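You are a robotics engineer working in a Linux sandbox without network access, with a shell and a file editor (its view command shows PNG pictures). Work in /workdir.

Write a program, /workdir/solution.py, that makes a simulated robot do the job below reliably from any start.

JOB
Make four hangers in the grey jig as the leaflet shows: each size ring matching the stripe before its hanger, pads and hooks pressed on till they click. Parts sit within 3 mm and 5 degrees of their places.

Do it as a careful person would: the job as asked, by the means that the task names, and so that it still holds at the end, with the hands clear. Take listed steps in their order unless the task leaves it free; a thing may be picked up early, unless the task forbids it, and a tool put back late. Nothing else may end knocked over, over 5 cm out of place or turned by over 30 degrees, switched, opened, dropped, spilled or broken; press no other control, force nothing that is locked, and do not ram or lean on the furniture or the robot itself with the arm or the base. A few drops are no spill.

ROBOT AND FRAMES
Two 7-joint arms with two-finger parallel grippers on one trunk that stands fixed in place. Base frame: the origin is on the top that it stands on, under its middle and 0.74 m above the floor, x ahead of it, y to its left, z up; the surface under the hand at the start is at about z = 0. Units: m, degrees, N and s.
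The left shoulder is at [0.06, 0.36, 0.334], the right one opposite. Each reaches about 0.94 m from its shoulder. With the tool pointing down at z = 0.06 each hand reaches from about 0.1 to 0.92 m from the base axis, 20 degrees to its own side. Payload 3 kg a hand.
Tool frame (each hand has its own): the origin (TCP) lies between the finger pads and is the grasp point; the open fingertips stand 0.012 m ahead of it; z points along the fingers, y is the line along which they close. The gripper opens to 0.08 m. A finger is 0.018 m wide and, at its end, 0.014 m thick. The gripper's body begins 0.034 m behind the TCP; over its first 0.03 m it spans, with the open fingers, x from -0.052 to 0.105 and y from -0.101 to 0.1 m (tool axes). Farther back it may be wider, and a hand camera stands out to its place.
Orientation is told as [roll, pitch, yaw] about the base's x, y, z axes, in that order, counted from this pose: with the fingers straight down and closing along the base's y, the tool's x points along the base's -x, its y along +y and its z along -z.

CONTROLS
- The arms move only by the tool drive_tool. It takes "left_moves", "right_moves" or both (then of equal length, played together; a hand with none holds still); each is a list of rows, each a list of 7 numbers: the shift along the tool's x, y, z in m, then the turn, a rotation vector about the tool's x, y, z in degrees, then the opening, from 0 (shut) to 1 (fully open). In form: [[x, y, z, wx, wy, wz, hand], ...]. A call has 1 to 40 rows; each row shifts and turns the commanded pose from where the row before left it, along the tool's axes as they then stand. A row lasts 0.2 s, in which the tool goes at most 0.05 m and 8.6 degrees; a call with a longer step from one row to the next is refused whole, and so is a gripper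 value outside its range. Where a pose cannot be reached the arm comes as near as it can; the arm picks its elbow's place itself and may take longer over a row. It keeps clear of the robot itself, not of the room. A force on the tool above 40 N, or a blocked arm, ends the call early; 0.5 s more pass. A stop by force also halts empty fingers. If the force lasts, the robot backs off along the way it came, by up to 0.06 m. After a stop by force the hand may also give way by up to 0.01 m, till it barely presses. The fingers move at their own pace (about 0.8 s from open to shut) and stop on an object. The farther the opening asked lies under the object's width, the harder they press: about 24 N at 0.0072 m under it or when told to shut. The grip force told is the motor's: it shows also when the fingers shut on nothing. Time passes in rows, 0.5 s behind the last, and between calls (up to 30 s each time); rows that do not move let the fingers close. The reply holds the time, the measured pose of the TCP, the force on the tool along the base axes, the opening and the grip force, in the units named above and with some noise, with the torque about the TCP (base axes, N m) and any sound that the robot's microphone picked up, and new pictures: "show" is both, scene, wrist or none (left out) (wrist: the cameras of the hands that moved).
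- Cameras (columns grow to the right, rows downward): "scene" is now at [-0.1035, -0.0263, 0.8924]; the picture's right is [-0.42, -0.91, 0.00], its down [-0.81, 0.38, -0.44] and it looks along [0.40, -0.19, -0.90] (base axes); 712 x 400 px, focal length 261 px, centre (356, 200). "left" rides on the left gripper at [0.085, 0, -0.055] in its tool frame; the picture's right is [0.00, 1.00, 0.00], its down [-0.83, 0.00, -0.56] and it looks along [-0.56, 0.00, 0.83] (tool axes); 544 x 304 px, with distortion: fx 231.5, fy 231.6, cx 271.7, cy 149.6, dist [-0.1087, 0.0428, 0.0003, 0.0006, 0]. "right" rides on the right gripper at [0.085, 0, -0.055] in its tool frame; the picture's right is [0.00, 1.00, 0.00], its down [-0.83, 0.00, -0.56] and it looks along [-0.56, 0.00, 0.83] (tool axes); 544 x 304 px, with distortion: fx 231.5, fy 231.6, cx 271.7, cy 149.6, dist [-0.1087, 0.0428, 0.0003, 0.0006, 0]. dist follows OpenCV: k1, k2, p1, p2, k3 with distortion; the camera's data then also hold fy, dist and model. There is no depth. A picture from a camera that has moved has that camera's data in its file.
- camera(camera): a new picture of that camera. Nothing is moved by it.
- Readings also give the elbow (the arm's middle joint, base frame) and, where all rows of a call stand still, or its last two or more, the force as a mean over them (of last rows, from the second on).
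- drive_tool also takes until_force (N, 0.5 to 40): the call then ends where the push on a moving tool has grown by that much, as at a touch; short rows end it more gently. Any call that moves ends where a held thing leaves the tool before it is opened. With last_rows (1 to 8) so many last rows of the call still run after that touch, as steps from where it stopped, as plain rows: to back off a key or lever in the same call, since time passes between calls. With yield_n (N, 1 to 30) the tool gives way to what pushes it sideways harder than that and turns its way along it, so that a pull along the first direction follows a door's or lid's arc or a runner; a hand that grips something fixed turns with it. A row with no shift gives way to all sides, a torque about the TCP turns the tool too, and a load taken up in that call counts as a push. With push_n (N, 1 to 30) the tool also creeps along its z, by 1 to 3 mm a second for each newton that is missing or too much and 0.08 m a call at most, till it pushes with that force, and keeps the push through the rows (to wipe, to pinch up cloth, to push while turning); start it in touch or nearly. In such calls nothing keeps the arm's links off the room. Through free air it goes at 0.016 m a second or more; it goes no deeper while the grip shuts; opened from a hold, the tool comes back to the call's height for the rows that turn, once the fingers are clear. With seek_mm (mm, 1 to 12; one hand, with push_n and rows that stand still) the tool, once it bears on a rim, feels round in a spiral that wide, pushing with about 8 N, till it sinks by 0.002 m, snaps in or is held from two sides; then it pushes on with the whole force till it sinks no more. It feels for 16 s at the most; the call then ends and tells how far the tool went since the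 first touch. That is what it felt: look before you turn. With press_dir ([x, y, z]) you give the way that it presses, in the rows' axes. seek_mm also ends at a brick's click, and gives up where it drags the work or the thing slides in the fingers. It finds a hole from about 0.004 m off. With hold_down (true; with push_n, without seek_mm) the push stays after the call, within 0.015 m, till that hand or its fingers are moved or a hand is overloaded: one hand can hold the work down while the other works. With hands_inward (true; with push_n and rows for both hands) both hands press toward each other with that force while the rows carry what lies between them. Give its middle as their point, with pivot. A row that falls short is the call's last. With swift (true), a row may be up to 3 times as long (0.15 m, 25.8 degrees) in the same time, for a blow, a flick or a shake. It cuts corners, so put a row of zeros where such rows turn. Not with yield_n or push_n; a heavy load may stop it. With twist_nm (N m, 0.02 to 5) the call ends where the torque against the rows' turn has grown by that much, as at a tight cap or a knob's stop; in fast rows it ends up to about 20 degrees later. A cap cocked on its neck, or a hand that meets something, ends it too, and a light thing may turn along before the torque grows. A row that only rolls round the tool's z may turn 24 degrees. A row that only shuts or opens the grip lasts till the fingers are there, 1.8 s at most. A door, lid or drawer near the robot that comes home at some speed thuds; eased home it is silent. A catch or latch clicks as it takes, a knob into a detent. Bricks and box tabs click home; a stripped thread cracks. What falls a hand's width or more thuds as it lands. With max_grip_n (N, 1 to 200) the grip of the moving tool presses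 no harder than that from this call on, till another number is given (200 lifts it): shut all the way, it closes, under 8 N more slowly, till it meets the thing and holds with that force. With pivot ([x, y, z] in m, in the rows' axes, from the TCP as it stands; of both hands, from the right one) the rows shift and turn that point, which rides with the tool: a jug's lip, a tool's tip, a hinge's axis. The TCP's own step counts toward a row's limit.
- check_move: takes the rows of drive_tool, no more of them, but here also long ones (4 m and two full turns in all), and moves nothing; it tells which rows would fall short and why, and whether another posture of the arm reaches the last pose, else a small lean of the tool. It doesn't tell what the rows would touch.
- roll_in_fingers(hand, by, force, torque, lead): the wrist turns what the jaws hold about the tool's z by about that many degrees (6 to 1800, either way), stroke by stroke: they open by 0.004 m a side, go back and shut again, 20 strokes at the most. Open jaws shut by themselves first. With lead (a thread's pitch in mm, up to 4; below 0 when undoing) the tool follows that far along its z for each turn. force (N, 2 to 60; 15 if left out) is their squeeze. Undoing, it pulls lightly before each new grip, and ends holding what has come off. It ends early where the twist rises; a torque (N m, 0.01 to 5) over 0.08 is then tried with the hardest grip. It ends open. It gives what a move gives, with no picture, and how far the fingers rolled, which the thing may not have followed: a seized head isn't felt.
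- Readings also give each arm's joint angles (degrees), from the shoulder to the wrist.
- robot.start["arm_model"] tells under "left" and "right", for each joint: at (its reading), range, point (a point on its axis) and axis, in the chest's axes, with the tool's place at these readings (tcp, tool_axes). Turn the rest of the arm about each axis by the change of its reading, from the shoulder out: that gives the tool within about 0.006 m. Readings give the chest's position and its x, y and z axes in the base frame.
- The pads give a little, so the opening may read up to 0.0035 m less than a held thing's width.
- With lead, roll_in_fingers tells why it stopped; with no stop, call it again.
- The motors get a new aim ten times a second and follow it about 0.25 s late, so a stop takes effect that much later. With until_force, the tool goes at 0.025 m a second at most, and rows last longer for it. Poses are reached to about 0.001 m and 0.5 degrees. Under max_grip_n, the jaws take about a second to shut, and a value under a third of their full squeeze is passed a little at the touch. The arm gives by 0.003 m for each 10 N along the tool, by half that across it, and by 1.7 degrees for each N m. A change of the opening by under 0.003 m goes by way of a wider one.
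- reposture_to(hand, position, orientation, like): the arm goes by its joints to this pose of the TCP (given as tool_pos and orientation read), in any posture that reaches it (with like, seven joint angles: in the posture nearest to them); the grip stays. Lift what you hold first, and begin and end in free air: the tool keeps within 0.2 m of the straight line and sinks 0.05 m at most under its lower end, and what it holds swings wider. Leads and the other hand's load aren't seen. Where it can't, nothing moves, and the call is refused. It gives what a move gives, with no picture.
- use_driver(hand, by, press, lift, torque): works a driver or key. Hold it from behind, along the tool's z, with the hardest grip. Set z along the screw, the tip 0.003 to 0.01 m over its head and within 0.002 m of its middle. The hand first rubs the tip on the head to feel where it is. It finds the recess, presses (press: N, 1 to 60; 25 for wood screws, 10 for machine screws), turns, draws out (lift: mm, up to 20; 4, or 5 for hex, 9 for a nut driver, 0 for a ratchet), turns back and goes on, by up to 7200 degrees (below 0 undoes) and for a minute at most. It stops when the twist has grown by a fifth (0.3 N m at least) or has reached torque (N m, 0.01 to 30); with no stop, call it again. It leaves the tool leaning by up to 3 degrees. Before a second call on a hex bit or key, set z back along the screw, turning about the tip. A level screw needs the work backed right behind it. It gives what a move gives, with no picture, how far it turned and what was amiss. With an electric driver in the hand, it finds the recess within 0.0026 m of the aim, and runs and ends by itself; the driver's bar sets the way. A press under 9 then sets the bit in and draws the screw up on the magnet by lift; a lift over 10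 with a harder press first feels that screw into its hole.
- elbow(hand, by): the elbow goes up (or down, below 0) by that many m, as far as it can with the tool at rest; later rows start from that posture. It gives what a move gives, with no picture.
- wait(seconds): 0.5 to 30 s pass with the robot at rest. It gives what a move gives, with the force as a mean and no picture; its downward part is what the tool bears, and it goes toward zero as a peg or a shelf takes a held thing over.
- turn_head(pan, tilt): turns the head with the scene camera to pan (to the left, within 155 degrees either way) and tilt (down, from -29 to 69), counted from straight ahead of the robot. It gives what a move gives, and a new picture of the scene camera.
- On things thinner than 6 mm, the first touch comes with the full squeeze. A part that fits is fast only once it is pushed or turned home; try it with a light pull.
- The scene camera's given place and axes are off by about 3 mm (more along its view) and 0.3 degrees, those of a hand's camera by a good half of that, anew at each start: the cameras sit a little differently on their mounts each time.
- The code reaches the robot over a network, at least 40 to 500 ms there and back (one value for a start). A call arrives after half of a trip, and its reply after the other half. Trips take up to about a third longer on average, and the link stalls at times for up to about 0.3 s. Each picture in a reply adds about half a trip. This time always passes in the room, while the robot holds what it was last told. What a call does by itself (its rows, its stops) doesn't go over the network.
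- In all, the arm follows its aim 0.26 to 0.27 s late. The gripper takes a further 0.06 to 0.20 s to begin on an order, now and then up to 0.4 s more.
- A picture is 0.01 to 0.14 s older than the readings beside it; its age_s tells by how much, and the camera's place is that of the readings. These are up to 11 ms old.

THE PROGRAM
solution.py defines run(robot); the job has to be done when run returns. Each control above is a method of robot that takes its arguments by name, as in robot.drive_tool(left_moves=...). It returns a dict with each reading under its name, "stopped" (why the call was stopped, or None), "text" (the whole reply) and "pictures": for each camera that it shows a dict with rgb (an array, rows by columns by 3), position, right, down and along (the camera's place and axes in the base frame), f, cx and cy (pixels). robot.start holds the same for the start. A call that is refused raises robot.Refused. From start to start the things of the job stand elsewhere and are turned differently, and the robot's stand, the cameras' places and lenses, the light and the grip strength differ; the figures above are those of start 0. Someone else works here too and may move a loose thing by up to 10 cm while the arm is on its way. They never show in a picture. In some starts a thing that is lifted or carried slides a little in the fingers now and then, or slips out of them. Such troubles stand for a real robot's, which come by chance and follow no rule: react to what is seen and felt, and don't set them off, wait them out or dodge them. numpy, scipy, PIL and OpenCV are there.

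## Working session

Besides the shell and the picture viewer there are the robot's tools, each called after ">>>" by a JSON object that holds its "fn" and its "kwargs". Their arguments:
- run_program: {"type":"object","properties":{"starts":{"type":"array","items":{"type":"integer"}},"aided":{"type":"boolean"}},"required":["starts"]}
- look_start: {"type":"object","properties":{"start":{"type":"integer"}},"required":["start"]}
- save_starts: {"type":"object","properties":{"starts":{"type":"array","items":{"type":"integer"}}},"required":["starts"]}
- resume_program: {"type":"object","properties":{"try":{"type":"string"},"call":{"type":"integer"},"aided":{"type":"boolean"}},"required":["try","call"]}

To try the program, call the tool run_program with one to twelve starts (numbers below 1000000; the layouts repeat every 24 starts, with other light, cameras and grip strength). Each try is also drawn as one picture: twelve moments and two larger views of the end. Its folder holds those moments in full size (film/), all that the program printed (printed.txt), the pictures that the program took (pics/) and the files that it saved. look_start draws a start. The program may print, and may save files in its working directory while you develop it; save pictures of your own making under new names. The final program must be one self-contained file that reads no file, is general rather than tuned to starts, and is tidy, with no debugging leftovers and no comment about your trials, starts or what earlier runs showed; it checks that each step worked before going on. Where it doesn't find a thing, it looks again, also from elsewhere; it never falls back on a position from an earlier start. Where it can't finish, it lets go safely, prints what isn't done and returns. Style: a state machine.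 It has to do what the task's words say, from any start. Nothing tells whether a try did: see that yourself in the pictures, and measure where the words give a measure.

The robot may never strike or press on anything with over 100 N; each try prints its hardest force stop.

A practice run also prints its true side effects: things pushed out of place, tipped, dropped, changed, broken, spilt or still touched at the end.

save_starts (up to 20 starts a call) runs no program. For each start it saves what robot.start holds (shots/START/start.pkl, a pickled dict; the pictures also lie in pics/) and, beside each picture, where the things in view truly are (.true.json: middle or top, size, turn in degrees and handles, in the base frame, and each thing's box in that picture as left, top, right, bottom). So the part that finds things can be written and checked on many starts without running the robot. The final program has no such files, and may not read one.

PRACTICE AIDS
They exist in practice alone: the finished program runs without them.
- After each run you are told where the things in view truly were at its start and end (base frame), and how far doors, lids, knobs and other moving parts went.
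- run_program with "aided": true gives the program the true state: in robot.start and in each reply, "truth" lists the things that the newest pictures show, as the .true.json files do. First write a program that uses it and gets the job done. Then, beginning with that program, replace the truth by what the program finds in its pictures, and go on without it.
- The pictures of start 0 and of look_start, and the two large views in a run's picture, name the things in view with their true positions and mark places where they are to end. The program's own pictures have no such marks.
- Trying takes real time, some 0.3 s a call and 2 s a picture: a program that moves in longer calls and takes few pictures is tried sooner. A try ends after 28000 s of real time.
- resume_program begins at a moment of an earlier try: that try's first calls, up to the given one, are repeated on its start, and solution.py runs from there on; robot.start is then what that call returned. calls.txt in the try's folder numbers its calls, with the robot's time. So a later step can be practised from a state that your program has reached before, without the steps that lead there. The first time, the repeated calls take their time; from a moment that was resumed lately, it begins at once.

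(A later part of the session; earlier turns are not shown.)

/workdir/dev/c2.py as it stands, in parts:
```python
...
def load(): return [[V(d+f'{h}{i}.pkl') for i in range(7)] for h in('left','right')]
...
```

View /workdir/v/a.png

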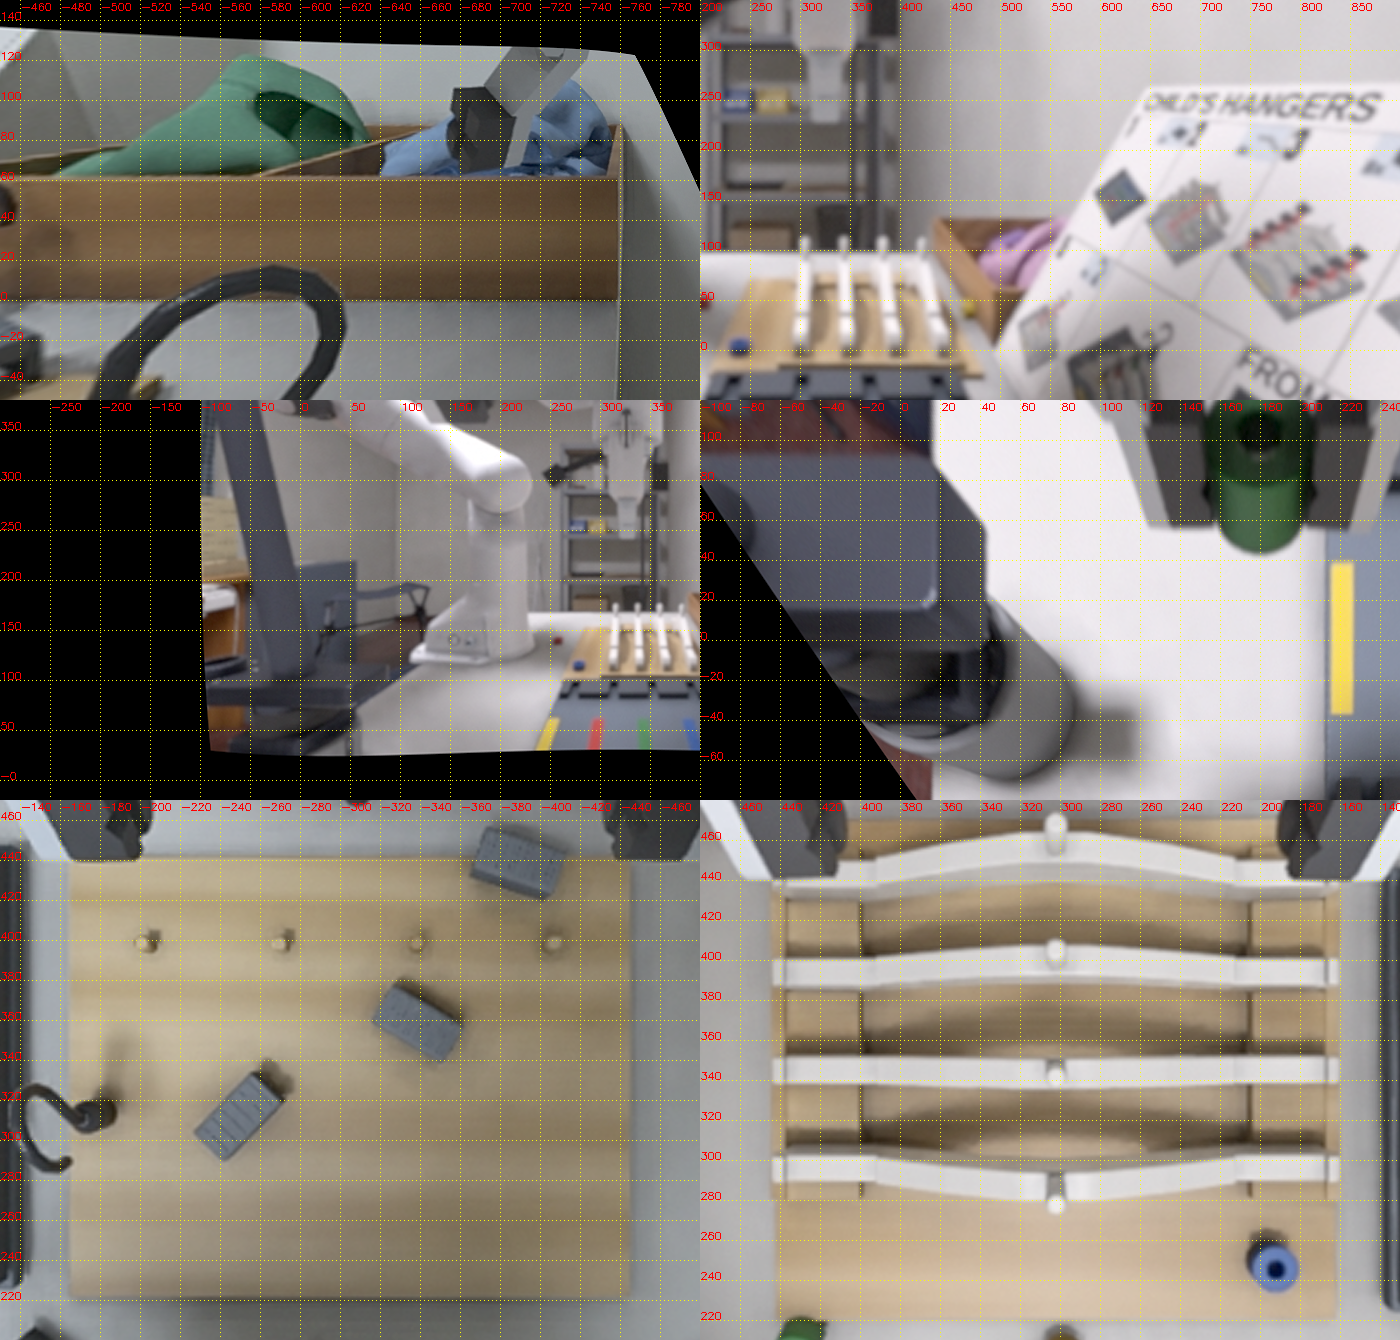

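View /workdir/v/b.png

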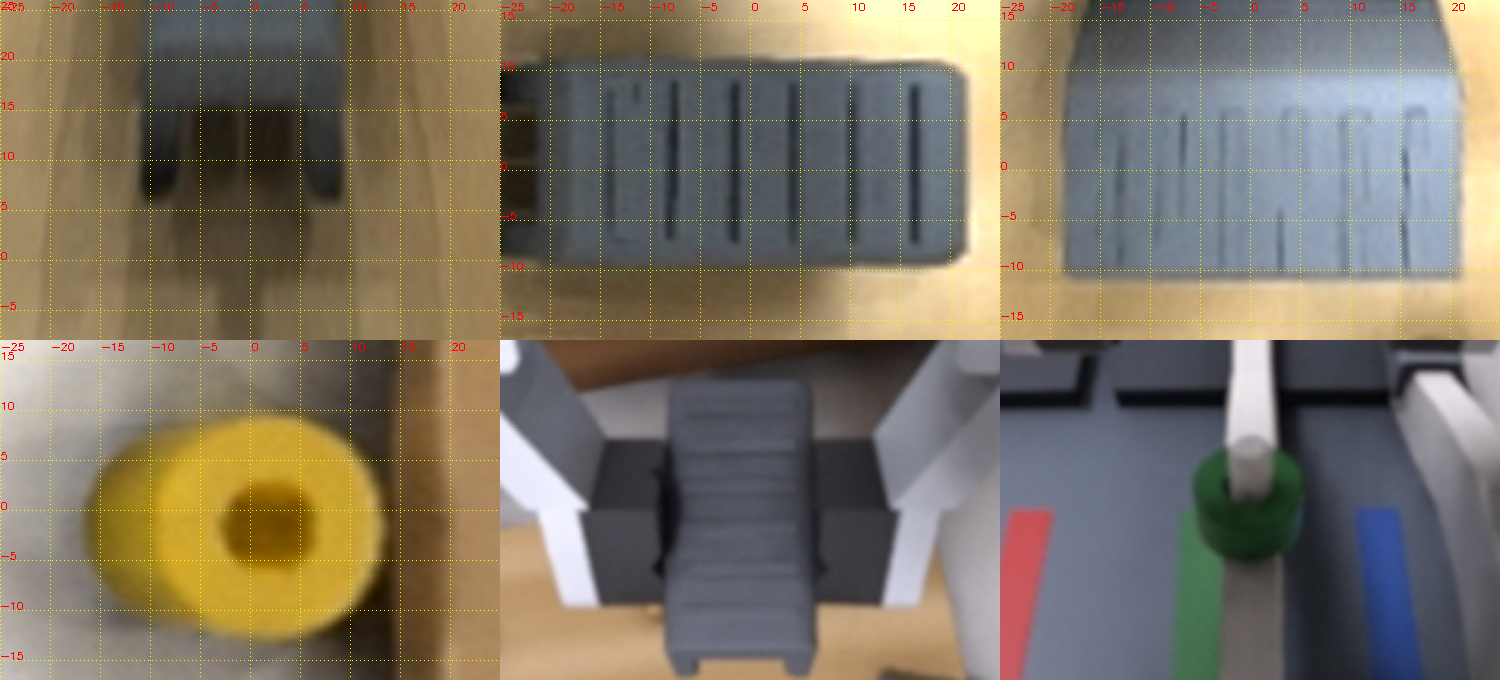

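```bash
mkdir -p /workdir/src; cd /workdir/src; cat > a_head.py <<'E'
"""Makes four child's hangers in the jig: bodies, then shoulder pads, size rings and hooks.

Parts are found by fitting their shapes to the hand cameras' pictures. Grasps, postures and paths are planned
against a model of the station. A state machine (class Job, at the end) carries out and checks each step.
"""
import itertools
from dataclasses import dataclass, field
from functools import lru_cache

import cv2
import numpy as np
from scipy.optimize import least_squares
from scipy.spatial import ConvexHull
from scipy.spatial.transform import Rotation

E
cat > b_geom.py <<'E'
# ---------------------------------------------------------------------------------------------------- geometry

MM = 0.001
X, Y, Z = np.eye(3)
DOWN = np.diag([-1.0, 1.0, -1.0])


def pose(place=(0, 0, 0), axes=np.eye(3)):
    matrix = np.eye(4)
    matrix[:3, :3] = axes
    matrix[:3, 3] = place
    return matrix


def inverse(frame):
    return pose(-frame[:3, :3].T @ frame[:3, 3], frame[:3, :3].T)


def shifted(frame, by):
    return pose(frame[:3, 3] + by, frame[:3, :3])


def to_world(frame, points):
    return np.asarray(points) @ frame[:3, :3].T + frame[:3, 3]


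def to_local(frame, points):
    return (np.asarray(points) - frame[:3, 3]) @ frame[:3, :3]


def norm(vectors):
    return np.linalg.norm(vectors, axis=-1)


def unit(vectors):
    return vectors / (norm(vectors)[..., None] + 1e-12)


def spin(vector):
    """The rotation matrix of a rotation vector in radians."""
    return cv2.Rodrigues(np.asarray(vector, float))[0]


def turn(axis, degrees):
    return spin(axis * np.radians(degrees))


def spin_of(axes):
    return Rotation.from_matrix(axes[:3, :3]).as_rotvec()


def angle_between(a, b):
    return np.degrees(np.arccos(np.clip(unit(a) @ unit(b), -1, 1)))


def heading(vector):
    return np.degrees(np.arctan2(vector[1], vector[0]))


def tool_axes(yaw, pitch=0.0, roll=0.0):
    """A tool that points down, pitched about its closing line; a positive pitch raises its camera."""
    return turn(Z, yaw) @ turn(X, roll) @ turn(Y, pitch) @ DOWN


def box(xs, ys, zs):
    return np.array(list(itertools.product(xs, ys, zs))) * MM


def slab(outline, half_width):
    """An outline in x and z, drawn out along y."""
    return np.array([(x, y, z) for x, z in outline for y in (-half_width, half_width)]) * MM


def lathe(profile, sides=20):
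    angles = np.linspace(0, 2 * np.pi, sides, endpoint=False)
    return np.array([(r * np.cos(a), r * np.sin(a), z) for r, z in profile for a in angles]) * MM


def rod(start, end, radius, sides=8):
    start, end = np.array(start, float), np.array(end, float)
    along = unit(end - start)
    across = unit(np.cross(Y, along))
    frame = pose(start * MM, np.column_stack([across, np.cross(along, across), along]))
    return to_world(frame, lathe([(radius, 0), (radius, norm(end - start))], sides))


class Shape:
    """A union of convex pieces, with points along their edges for fitting and for clearance checks."""

    def __init__(self, pieces, spacing):
        self.pieces = pieces
        hulls = [ConvexHull(piece) for piece in pieces]
        planes = [np.unique(hull.equations.round(7), axis=0) for hull in hulls]
        self.planes = np.vstack(planes)
        self.first_plane = np.cumsum([0] + [len(p) for p in planes[:-1]])
        samples = np.array([sample for hull in hulls for sample in self._edge_samples(hull, spacing * MM)])
        place, _, face_a, face_b = samples.transpose(1, 0, 2)
        outside = self.distance(place + 0.3 * MM * unit(face_a + face_b)) > 0.05 * MM
        self.edge, self.tangent, self.face_a, self.face_b = samples[outside].transpose(1, 0, 2)
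        self.open_a = self._face_is_open(self.face_a, self.face_b)
        self.open_b = self._face_is_open(self.face_b, self.face_a)
        self.corners = np.vstack(pieces)
        points = np.vstack([self.corners, self.edge])
        self.points = points[np.unique(np.round(points / (0.5 * spacing * MM)), axis=0, return_index=True)[1]]
        self.middle = (self.corners.min(0) + self.corners.max(0)) / 2
        self.radius = norm(self.corners - self.middle).max()

    @staticmethod
    def _edge_samples(hull, spacing):
        normals = hull.equations[:, :3]
        for i, neighbours in enumerate(hull.neighbors):
            for corner, j in enumerate(neighbours):
                if j > i and normals[i] @ normals[j] < 0.9999:
                    start, end = hull.points[np.delete(hull.simplices[i], corner)]
                    count = max(1, round(norm(end - start) / spacing))
                    for part in (np.arange(count) + 0.5) / count:
                        yield start + part * (end - start), unit(end - start), normals[i], normals[j]

    def _face_is_open(self, face, other):
        inward = -unit(other - face * (face * other).sum(1, keepdims=True))
        return self.distance(self.edge + 0.6 * MM * inward + 0.2 * MM * face) > 0

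    def distance(self, points):
        """A lower bound of the distance of points in the shape's own frame; negative inside."""
        heights = points @ self.planes[:, :3].T + self.planes[:, 3]
        return np.maximum.reduceat(heights, self.first_plane, axis=-1).min(-1)

    def entry(self, eye, points):
        """How far along each line from the eye to a point it enters the shape (1 is at the point), and by which plane."""
        height = self.planes[:, :3] @ eye + self.planes[:, 3]
        slope = (points - eye) @ self.planes[:, :3].T + 1e-12
        crossing = -height / slope
        entering = np.where(slope < 0, crossing, -np.inf)
        enter = np.maximum.reduceat(entering, self.first_plane, axis=1)
        leave = np.minimum.reduceat(np.where(slope > 0, crossing, np.inf), self.first_plane, axis=1)
        first = np.where((enter < leave) & (leave > 0), enter, np.inf).min(1)
        return first, (entering == first[:, None]).argmax(1)


@dataclass(eq=False)
class Thing:
    """A shape at a pose. The margin is the room that the robot leaves round it."""
    kind: str
    shape: Shape
    frame: np.ndarray
    margin: float = 0.002
    colour: str = ""
    fitted: bool = False
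    failures: int = 0

    @property
    def middle(self):
        return to_world(self.frame, self.shape.middle)

    def distance(self, points):
        return self.shape.distance(to_local(self.frame, points))

    def hides(self, eye, points):
        return self.shape.entry(to_local(self.frame, eye), to_local(self.frame, points))[0] < 1

    def gap(self, other):
        apart = max(other.distance(self.middle) - self.shape.radius, self.distance(other.middle) - other.shape.radius)
        if apart > 0.02:
            return apart
        least = 0.02
        for a, b in ((self, other), (other, self)):
            points = to_world(inverse(b.frame) @ a.frame, a.shape.points)
            near = points[norm(points - b.shape.middle) < b.shape.radius + 0.02]
            if len(near):
                least = min(least, b.shape.distance(near).min())
        return least


E
cat > c_shapes.py <<'E'
# ------------------------------------------------------------------------- the kit, the station and the hand (mm)

def mirrored(outlines):
    return [[(side * x, z) for x, z in outline] for outline in outlines for side in (-1, 1)]


BODY_OUTLINES = [[(0, 34), (30, 30), (30, 55.2), (14, 62), (0, 62)],
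                 [(30, 30), (60, 15), (60, 41.3), (40, 51), (30, 55.2)],
                 [(60, 15), (78.5, 8), (78.5, 28), (76.5, 33), (60, 41.3)],
                 [(78.5, 8), (100, 0), (121.5, 0), (121.5, 28), (78.5, 28)],
                 [(121.5, 0), (128, 0), (130, 4), (130, 20), (126, 30), (122, 32), (121.5, 28)]]
HOOK_WIRE = [(0, 21), (0, 28.3), (14.1, 42), (16.9, 49.8), (16, 57.5), (11.6, 64.1), (5, 67.8), (-2.7, 68.3),
             (-9.7, 65.5), (-14.8, 60), (-17, 52.5), (-16, 45.3)]
PAD_TOP = np.vstack([box((-20, 20), (-10.3, 10.3), (10, 16)), box((-19.4, 19.4), (-9.7, 9.7), (17.4,)),
                     box((-18, 18), (-8.3, 8.3), (18,))])
RING_RIM = lathe([(11, 0), (11, 12), (4.6, 0), (4.6, 12)], 24).reshape(4, 24, 3)

SHAPES = {
    "body": Shape([slab(outline, 6) for outline in mirrored(BODY_OUTLINES)]
                  + [lathe([(4, 61), (4, 84.5), (3, 86)], 12)], 4),
    "pad": Shape([PAD_TOP] + [box((-20, 20), (6.3 * side, 10.3 * side), (0, 10)) for side in (-1, 1)], 2.5),
    "ring": Shape([RING_RIM[:, np.arange(k, k + 3) % 24].reshape(-1, 3) for k in range(0, 24, 2)], 2.5),
    "hook": Shape([lathe([(7.8, 0), (7.8, 17), (4, 22)], 16)]
                  + [rod((a[0], 0, a[1]), (b[0], 0, b[1]), 2.6) for a, b in zip(HOOK_WIRE, HOOK_WIRE[1:])], 2.5),
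}

# Places on a body. A hook in its place lies in the body's plane, its tip to the left as on the leaflet.
PAD_SEATS = [pose((x, 0, 0.018)) for x in (-0.1, 0.1)]
RING_SEAT = pose((0, 0, 0.062))
HOOK_SEAT = pose((0, 0, 0.074))
ACROSS = turn(Z, -90)

# The jig's frame lies on the table under its middle; x runs from each stripe to its slot.
SLOT_X = (np.arange(4) - 1.5) * 0.056
STRIPE_X = SLOT_X - 0.015
STRIPE_SIZE = np.array([0.014, 0.1])
STRIPE_Z = 0.013
JIG_SLOTS = [pose((x, 0, 0.012), ACROSS) for x in SLOT_X]
JIG_BLOCKS = [(-104, -90.5), (-77.5, -34.5), (-21.5, 21.5), (34.5, 77.5), (90.5, 104)]
JIG = Shape([box((-108, 108), (-140, 140), (0, 12))]
            + [box(xs, (95 * side, 131 * side), (12, 22)) for xs in JIG_BLOCKS for side in (-1, 1)]
            + [box((-104, 104), (131 * side, 139 * side), (12, 22)) for side in (-1, 1)], 8)

BOARD_TOP = 0.008
RACK_SLOTS = [pose((x, 0, BOARD_TOP), ACROSS) for x in (-0.043, 0.001, 0.045, 0.089)]
RACK = Shape([box((-125, 125), (-140, 140), (0, 8))]
             + [box((-63, 109), (95 * side, 138 * side), (8, 16)) for side in (-1, 1)], 8)
BOARD = Shape([box((-110, 110), (-140, 140), (0, 8))]
              + [lathe([(3.8, 8), (3.8, 20)], 8) + (0.068, y, 0) for y in (-0.102, -0.034, 0.034, 0.102)], 8)

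# The table top and what stands along its back (leaflet, clothes boxes, wall), in the jig's frame.
TABLE_SPAN = np.array([(-0.384, -0.6), (0.166, 0.6)])
TABLE = Shape([box((-900, 400), (-1300, 1300), (-200, 0))], 500)
LEAFLET = Shape([slab([(162, 0), (311, 262), (370, 262), (370, 0)], 228)], 10)
BOXES = Shape([box((166, 366), (236 * side, 602 * side), (0, 62)) for side in (-1, 1)], 8)
CLOTHES = Shape([slab([(178, 62), (225, 125), (360, 125), (360, 62)], 172) + (0, 0.42 * side, 0)
                 for side in (-1, 1)], 12)
WALLS = Shape([box((366, 600), (-1300, 1300), (0, 1500))]
              + [box((-900, 600), (800 * side, 1300 * side), (0, 1500)) for side in (-1, 1)], 500)

# The robot's fixed parts: the head's post in the base frame, and an arm's column under its shoulder.
POST = Shape([lathe([(52, 0), (52, 72)], 12), box((-110, 100), (-26, 26), (68, 116)),
              rod((-20, 0, 100), (-150, 0, 950), 32)], 8)
COLUMN = Shape([np.vstack([lathe([(74, 0), (74, 25), (60, 140)], 12), box((-155, -30), (-90, 90), (0, 25))]),
                lathe([(58, 140), (58, 333)], 12)], 10)

PALM = [np.vstack([box((-15, 15), (-98, 98), (-34,)), box((-22, 22), (-104, 104), (-48, -125))]),
        box((-31, 31), (-50, 50), (-105, -50)),
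        box((-53, -31), (-20, 20), (-84, -48)),
        slab([(75, -64), (95, -51), (109, -71), (89, -85)], 14),
        slab([(30, -100), (30, -89), (82, -70), (85, -80)], 8),
        lathe([(46, -180), (46, -105)], 10)]


@lru_cache(maxsize=None)
def hand_shape(opening_mm, with_palm=True):
    half = opening_mm / 2
    fingers = []
    for side in (-1, 1):
        fingers.append(box((-9, 9), (side * half, side * (half + 14)), (-6, 12)))
        fingers.append(np.vstack([box((-9, 9), (side * (half + 8), side * (half + 14)), (-6,)),
                                  box((-11, 11), (side * (half + 8), side * (half + 27)), (-22, -34))]))
    return Shape(fingers + (PALM if with_palm else []), 6)


def hand_at(frame, opening, with_palm=True):
    return Thing("hand", hand_shape(round(opening / MM), with_palm), frame)


# The hand camera's place and axes (right, down, along) in the tool's frame.
CAMERA_MOUNT = pose((0.085, 0, -0.055), np.column_stack([Y, turn(Y, -34.2) @ -X, turn(Y, -34.2) @ Z]))


E
cat > d_kin.py <<'E'
# ------------------------------------------------------------------------------------------------ arm kinematics

UPPER_ARM, ELBOW_OFFSET, FOREARM, WRIST_OFFSET, HAND_LENGTH = 0.316, 0.0825, 0.384, 0.088, 0.207
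JOINT_FRAMES = [pose(), pose(axes=turn(X, -90)), pose((0, -UPPER_ARM, 0), turn(X, 90)),
                pose((ELBOW_OFFSET, 0, 0), turn(X, 90)), pose((-ELBOW_OFFSET, FOREARM, 0), turn(X, -90)),
                pose(axes=turn(X, 90)), pose((WRIST_OFFSET, 0, 0), turn(X, 90))]

# Balls that cover the links: joint frame (7 is the tool's), x, y, z, radius.
BALLS = np.array(
    [(0, 0, -0.07, 0, 0.06), (1, 0, 0, 0.07, 0.06), (1, 0, 0, 0, 0.06), (1, 0, -0.07, 0.04, 0.058),
     (1, 0, -0.14, 0, 0.06), (2, 0, 0, -0.1, 0.06), (2, 0.03, 0.04, -0.04, 0.055), (3, 0, 0, -0.055, 0.056),
     (3, 0, 0, 0.055, 0.056), (3, -0.06, 0.06, 0.02, 0.058),
     (4, 0, 0, -0.26, 0.058), (4, 0, 0.02, -0.2, 0.055), (4, 0, 0.075, -0.14, 0.036), (4, 0, 0.085, -0.08, 0.038),
     (4, 0, 0.075, 0, 0.055), (5, 0, 0, 0, 0.055), (5, 0.088, 0.03, 0, 0.054), (5, 0.088, -0.03, 0, 0.05),
     (7, 0, 0, -0.13, 0.048), (7, 0, 0.07, -0.13, 0.03), (7, 0, -0.07, -0.13, 0.03), (7, 0.092, 0, -0.068, 0.023),
     (7, -0.038, 0, -0.066, 0.026)]
    + [(7, 0, y, z, 0.03) for y in np.linspace(-0.082, 0.082, 6) for z in (-0.057, -0.098)])
UPPER_BALLS, FOREARM_BALLS, WRIST_BALLS, HAND_BALLS = slice(0, 6), slice(10, 14), slice(13, 21), slice(19, None)
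LINK_BALLS, OUTER_BALLS = slice(4, 21), slice(13, None)


def about_z(angles):
    frames = np.tile(np.eye(4), (len(angles), 1, 1))
    frames[:, 0, 0] = frames[:, 1, 1] = np.cos(angles)
    frames[:, 1, 0] = np.sin(angles)
    frames[:, 0, 1] = -np.sin(angles)
    return frames


def ball_gap(a, b):
    """The least gap between two sets of balls (..., n, 4)."""
    apart = norm(a[..., :, None, :3] - b[..., None, :, :3]) - a[..., :, None, 3] - b[..., None, :, 3]
    return apart.min((-1, -2))


class Kinematics:
    """Forward and inverse kinematics of one arm, in the degrees of its joint readings."""

    def __init__(self, side, start):
        model = start["arm_model"][side]
        mirror = -1 if side == "left" else 1
        self.shoulder = np.add(model["point"][0], start["chest position"])
        self.low, self.high = np.array(model["range"], float).T
        self.sign = np.array([mirror, 1, mirror, -1, -mirror, -1, mirror])
        self.zero = np.array([0, 0, 0, 0, 0, 180, 180])

    def frames(self, joints):
        """The seven joint frames and the tool's frame for each row of joint angles."""
        angles = np.radians(np.atleast_2d(joints) * self.sign + self.zero)
        frames = [pose(self.shoulder)]
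        for joint, angle in zip(JOINT_FRAMES, angles.T):
            frames.append(frames[-1] @ joint @ about_z(angle))
        return np.stack(frames[1:] + [frames[-1] @ pose((0, 0, HAND_LENGTH))], axis=1)

    def tool(self, joints):
        return self.frames(joints)[0, 7]

    def balls(self, joints, table=BALLS):
        frames = self.frames(joints)[:, table[:, 0].astype(int)]
        centres = np.einsum("nkij,kj->nki", frames[..., :3, :3], table[:, 1:4]) + frames[..., :3, 3]
        return np.concatenate([centres, np.broadcast_to(table[:, 4:], centres.shape[:2] + (1,))], axis=2)

    def slack(self, joints):
        return np.minimum(joints - self.low, self.high - joints)

    def postures(self, tool):
        """All postures that reach a tool frame, taken at small steps of the last joint."""
        last = np.radians(np.arange(self.low[6], self.high[6], 2.0) * self.sign[6] + self.zero[6])
        wrist = tool @ pose((0, 0, -HAND_LENGTH)) @ about_z(-last) @ inverse(JOINT_FRAMES[6])
        back = np.einsum("nji,nj->ni", wrist[:, :3, :3], self.shoulder - wrist[:, :3, 3])
        upper, fore = np.hypot(UPPER_ARM, ELBOW_OFFSET), np.hypot(FOREARM, ELBOW_OFFSET)
        found = []
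        with np.errstate(invalid="ignore", divide="ignore"):
            inner = np.arccos((upper ** 2 + fore ** 2 - norm(back) ** 2) / (2 * upper * fore))
            q4 = inner - np.pi - np.arctan(ELBOW_OFFSET / UPPER_ARM) - np.arctan(ELBOW_OFFSET / FOREARM)
            side = ELBOW_OFFSET * (1 - np.cos(q4)) - UPPER_ARM * np.sin(q4)
            along = ELBOW_OFFSET * np.sin(q4) - UPPER_ARM * np.cos(q4) - FOREARM
            twist = np.arcsin(back[:, 2] / side)
            for q5 in (twist, np.pi - twist):
                q6 = np.arctan2(along, side * np.cos(q5)) - np.arctan2(back[:, 1], back[:, 0])
                lower = (JOINT_FRAMES[3] @ about_z(q4) @ JOINT_FRAMES[4] @ about_z(q5) @ JOINT_FRAMES[5] @ about_z(q6))
                axes = wrist[:, :3, :3] @ lower[:, :3, :3].transpose(0, 2, 1)
                for way in (1, -1):
                    q1 = np.arctan2(way * axes[:, 1, 2], way * axes[:, 0, 2])
                    q3 = np.arctan2(way * axes[:, 2, 1], -way * axes[:, 2, 0])
                    found.append(np.column_stack([q1, way * np.arccos(axes[:, 2, 2]), q3, q4, q5, q6, last]))
        joints = (np.degrees(np.vstack(found)) - self.zero) * self.sign
        joints = joints[np.isfinite(joints).all(1)]
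        joints = (joints - self.low) % 360 + self.low
        return joints[self.slack(joints).min(1) > 0]

    def follow(self, joints, goal, step=0.015):
        """The postures through which the least joint motion leads along the straight line to a tool frame."""
        start = self.tool(joints)
        shift, rotation = goal[:3, 3] - start[:3, 3], spin_of(goal[:3, :3] @ start[:3, :3].T)
        count = int(max(norm(shift) / step, norm(rotation) / 0.08)) + 1
        path = []
        for part in list(np.arange(1, count + 1) / count) + [1.0]:
            frames = self.frames(joints)[0]
            axes, here = frames[:7, :3, 2], frames[7]
            jacobian = np.hstack([np.cross(axes, here[:3, 3] - frames[:7, :3, 3]), axes]).T
            error = np.concatenate([start[:3, 3] + part * shift - here[:3, 3],
                                    spin_of(spin(part * rotation) @ start[:3, :3] @ here[:3, :3].T)])
            joints = joints + np.degrees(jacobian.T @ np.linalg.solve(jacobian @ jacobian.T + 1e-5 * np.eye(6), error))
            path.append(joints)
        reached = norm(self.tool(joints)[:3, 3] - goal[:3, 3]) < 0.001
        return np.array(path) if reached else None


E
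cd ..; cat > build.sh <<'E'
#!/bin/bash
# build.sh -> dev/core.py (library)
cd /workdir; cat src/[a-z]_*.py > dev/core.py
E
chmod +x build.sh; ./build.sh; cd dev; cat > k1.py <<'E'
import time; t=time.time()
from core import *
print(time.time()-t)
import pickle
np.set_printoptions(precision=4,suppress=True,linewidth=160)
st=pickle.load(open('../shots/5/start.pkl','rb'))
for h in('left','right'):
    K=Kinematics(h,st)
    for i in range(7):
        d=pickle.load(open(f'../runs/005_start5/{h}{i}.pkl','rb')); r=d['read']; q=np.array(r[h+'_joint angles'])
        T=pose(r[h+'_tool_pos'],Rotation.from_euler('xyz',r[h+'_orientation'],degrees=True).as_matrix()@DOWN)
        F=K.tool(q); t=time.time(); P=K.postures(F); dt=time.time()-t
        C=pose(d['position'],np.column_stack([d['right'],d['down'],d['along']]))@inverse(CAMERA_MOUNT)
        print((F-T)[:3,3]*1000,np.degrees(spin_of(F[:3,:3]@T[:3,:3].T)),len(P),abs(P-q).max(1).min().round(1) if len(P) else 0,round(dt,4),'cam',(C-T)[:3,3]*1000,np.degrees(spin_of(T[:3,:3].T@C[:3,:3])))
for k,s in SHAPES.items(): print(k,len(s.edge),len(s.points),len(s.planes))
print(len(hand_shape(30).points))
E
python k1.py
```

```text
0.7334887981414795
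[66.9324 92.3546 -2.9462] [ 21.2486 -16.333  -25.428 ] 103 3.4 0.0008 cam [ 0.0168 -0.6183  1.0193] [ 0.0459 -0.1347  0.0276]
[0.9455 0.6311 0.551 ] [ 0.5997 -0.6237 -1.6854] 98 4.1 0.0006 cam [ 0.2303 -0.2591  0.8738] [-0.0755  0.0503  0.1499]
[123.4629  78.7895 170.6291] [108.8015 -11.2106 -73.7021] 97 2.0 0.0006 cam [0.2652 0.1337 0.7082] [0.067  0.0596 0.2963]
[120.0178 119.4537 104.6443] [-104.4902   -7.1837  127.7554] 234 3.0 0.0006 cam [ 0.6552 -0.444   0.8355] [-0.0712 -0.165  -0.1062]
[72.2718 55.9536 52.9535] [ 65.4987  -9.4341 -79.6515] 114 1.4 0.0005 cam [-0.1213 -0.0663  1.0254] [ 0.0155  0.0188 -0.1002]
[103.6101  77.9414 119.6574] [ 46.8269 -13.5422 -31.7297] 88 1.3 0.0005 cam [-0.5382 -0.6552  0.6329] [ 0.0294 -0.1785  0.1136]
[160.3092 139.7088 217.504 ] [100.5371   6.8868 -78.5714] 99 0.3 0.0005 cam [ 0.355  -0.139   0.3111] [-0.0729  0.0368  0.2275]
[ 71.4713 -74.5291 -13.2495] [-16.8598 -20.0511  21.3656] 84 2.1 0.0005 cam [-0.5008 -0.0872  0.4807] [-0.0531 -0.069   0.0666]
[-5.3931  3.5827 -0.0342] [  3.2576   6.6113 -12.749 ] 83 4.0 0.0005 cam [-0.602  -0.0763  0.3903] [-0.0199  0.1014  0.0679]
[-5.2884  4.5423  0.7113] [  4.2774   6.8623 -14.2961] 89 3.6 0.0005 cam [-0.0754 -0.1119  0.434 ] [-0.0188  0.0094  0.0963]
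[-130.3639   72.9076   31.1866] [ 10.7889  35.0816 -36.5718] 59 2.2 0.0005 cam [-0.9399  0.3521  0.6448] [ 0.0048 -0.0643 -0.0472]
[16.8654 -9.6216  2.2588] [ -9.8884 -11.2507  22.1734] 59 3.9 0.0005 cam [-0.7339  0.1112 -0.0223] [-0.0436 -0.0834 -0.0305]
[ 44.3521 -37.7315   1.9311] [-44.6548 -48.364  102.6171] 112 18.7 0.0005 cam [-0.3913 -0.0646  0.5921] [ 0.0466 -0.1343  0.2066]
[ 78.2465 -64.3829  12.9561] [-25.0515 -20.6464  48.7712] 81 1.7 0.0005 cam [-0.7398 -0.1347  0.4778] [-0.1781 -0.0322  0.2014]
body 790 713 100
pad 346 330 26
ring 516 412 84
hook 636 700 144
909
```

```bash
cd /workdir && ls && cat build.sh && wc -l src/* && cat src/a_head.py src/b_geom.py
```

```text
build.sh
dev
mont.py
pics
runs
shots
solution.py
src
start0
t2.py
tools_truth.py
v
#!/bin/bash
# build.sh -> dev/core.py (library)
cd /workdir; cat src/[a-z]_*.py > dev/core.py
   15 src/a_head.py
  173 src/b_geom.py
   93 src/c_shapes.py
  109 src/d_kin.py
  390 total
"""Makes four child's hangers in the jig: bodies, then shoulder pads, size rings and hooks.

Parts are found by fitting their shapes to the hand cameras' pictures. Grasps, postures and paths are planned
against a model of the station. A state machine (class Job, at the end) carries out and checks each step.
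"""
import itertools
from dataclasses import dataclass, field
from functools import lru_cache

import cv2
import numpy as np
from scipy.optimize import least_squares
from scipy.spatial import ConvexHull
from scipy.spatial.transform import Rotation

# ---------------------------------------------------------------------------------------------------- geometry

MM = 0.001
X, Y, Z = np.eye(3)
DOWN = np.diag([-1.0, 1.0, -1.0])


def pose(place=(0, 0, 0), axes=np.eye(3)):
    matrix = np.eye(4)
    matrix[:3, :3] = axes
    matrix[:3, 3] = place
    return matrix


def inverse(frame):
    return pose(-frame[:3, :3].T @ frame[:3, 3], frame[:3, :3].T)


def shifted(frame, by):
    return pose(frame[:3, 3] + by, frame[:3, :3])


def to_world(frame, points):
    return np.asarray(points) @ frame[:3, :3].T + frame[:3, 3]


def to_local(frame, points):
    return (np.asarray(points) - frame[:3, 3]) @ frame[:3, :3]


def norm(vectors):
    return np.linalg.norm(vectors, axis=-1)


def unit(vectors):
    return vectors / (norm(vectors)[..., None] + 1e-12)


def spin(vector):
    """The rotation matrix of a rotation vector in radians."""
    return cv2.Rodrigues(np.asarray(vector, float))[0]


def turn(axis, degrees):
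    return spin(axis * np.radians(degrees))


def spin_of(axes):
    return Rotation.from_matrix(axes[:3, :3]).as_rotvec()


def angle_between(a, b):
    return np.degrees(np.arccos(np.clip(unit(a) @ unit(b), -1, 1)))


def heading(vector):
    return np.degrees(np.arctan2(vector[1], vector[0]))


def tool_axes(yaw, pitch=0.0, roll=0.0):
    """A tool that points down, pitched about its closing line; a positive pitch raises its camera."""
    return turn(Z, yaw) @ turn(X, roll) @ turn(Y, pitch) @ DOWN


def box(xs, ys, zs):
    return np.array(list(itertools.product(xs, ys, zs))) * MM


def slab(outline, half_width):
    """An outline in x and z, drawn out along y."""
    return np.array([(x, y, z) for x, z in outline for y in (-half_width, half_width)]) * MM


def lathe(profile, sides=20):
    angles = np.linspace(0, 2 * np.pi, sides, endpoint=False)
    return np.array([(r * np.cos(a), r * np.sin(a), z) for r, z in profile for a in angles]) * MM


def rod(start, end, radius, sides=8):
    start, end = np.array(start, float), np.array(end, float)
    along = unit(end - start)
    across = unit(np.cross(Y, along))
    frame = pose(start * MM, np.column_stack([across, np.cross(along, across), along]))
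    return to_world(frame, lathe([(radius, 0), (radius, norm(end - start))], sides))


class Shape:
    """A union of convex pieces, with points along their edges for fitting and for clearance checks."""

    def __init__(self, pieces, spacing):
        self.pieces = pieces
        hulls = [ConvexHull(piece) for piece in pieces]
        planes = [np.unique(hull.equations.round(7), axis=0) for hull in hulls]
        self.planes = np.vstack(planes)
        self.first_plane = np.cumsum([0] + [len(p) for p in planes[:-1]])
        samples = np.array([sample for hull in hulls for sample in self._edge_samples(hull, spacing * MM)])
        place, _, face_a, face_b = samples.transpose(1, 0, 2)
        outside = self.distance(place + 0.3 * MM * unit(face_a + face_b)) > 0.05 * MM
        self.edge, self.tangent, self.face_a, self.face_b = samples[outside].transpose(1, 0, 2)
        self.open_a = self._face_is_open(self.face_a, self.face_b)
        self.open_b = self._face_is_open(self.face_b, self.face_a)
        self.corners = np.vstack(pieces)
        points = np.vstack([self.corners, self.edge])
        self.points = points[np.unique(np.round(points / (0.5 * spacing * MM)), axis=0, return_index=True)[1]]
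        self.middle = (self.corners.min(0) + self.corners.max(0)) / 2
        self.radius = norm(self.corners - self.middle).max()

    @staticmethod
    def _edge_samples(hull, spacing):
        normals = hull.equations[:, :3]
        for i, neighbours in enumerate(hull.neighbors):
            for corner, j in enumerate(neighbours):
                if j > i and normals[i] @ normals[j] < 0.9999:
                    start, end = hull.points[np.delete(hull.simplices[i], corner)]
                    count = max(1, round(norm(end - start) / spacing))
                    for part in (np.arange(count) + 0.5) / count:
                        yield start + part * (end - start), unit(end - start), normals[i], normals[j]

    def _face_is_open(self, face, other):
        inward = -unit(other - face * (face * other).sum(1, keepdims=True))
        return self.distance(self.edge + 0.6 * MM * inward + 0.2 * MM * face) > 0

    def distance(self, points):
        """A lower bound of the distance of points in the shape's own frame; negative inside."""
        heights = points @ self.planes[:, :3].T + self.planes[:, 3]
        return np.maximum.reduceat(heights, self.first_plane, axis=-1).min(-1)

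    def entry(self, eye, points):
        """How far along each line from the eye to a point it enters the shape (1 is at the point), and by which plane."""
        height = self.planes[:, :3] @ eye + self.planes[:, 3]
        slope = (points - eye) @ self.planes[:, :3].T + 1e-12
        crossing = -height / slope
        entering = np.where(slope < 0, crossing, -np.inf)
        enter = np.maximum.reduceat(entering, self.first_plane, axis=1)
        leave = np.minimum.reduceat(np.where(slope > 0, crossing, np.inf), self.first_plane, axis=1)
        first = np.where((enter < leave) & (leave > 0), enter, np.inf).min(1)
        return first, (entering == first[:, None]).argmax(1)


@dataclass(eq=False)
class Thing:
    """A shape at a pose. The margin is the room that the robot leaves round it."""
    kind: str
    shape: Shape
    frame: np.ndarray
    margin: float = 0.002
    colour: str = ""
    fitted: bool = False
    failures: int = 0

    @property
    def middle(self):
        return to_world(self.frame, self.shape.middle)

    def distance(self, points):
        return self.shape.distance(to_local(self.frame, points))

    def hides(self, eye, points):
        return self.shape.entry(to_local(self.frame, eye), to_local(self.frame, points))[0] < 1

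    def gap(self, other):
        apart = max(other.distance(self.middle) - self.shape.radius, self.distance(other.middle) - other.shape.radius)
        if apart > 0.02:
            return apart
        least = 0.02
        for a, b in ((self, other), (other, self)):
            points = to_world(inverse(b.frame) @ a.frame, a.shape.points)
            near = points[norm(points - b.shape.middle) < b.shape.radius + 0.02]
            if len(near):
                least = min(least, b.shape.distance(near).min())
        return least
```

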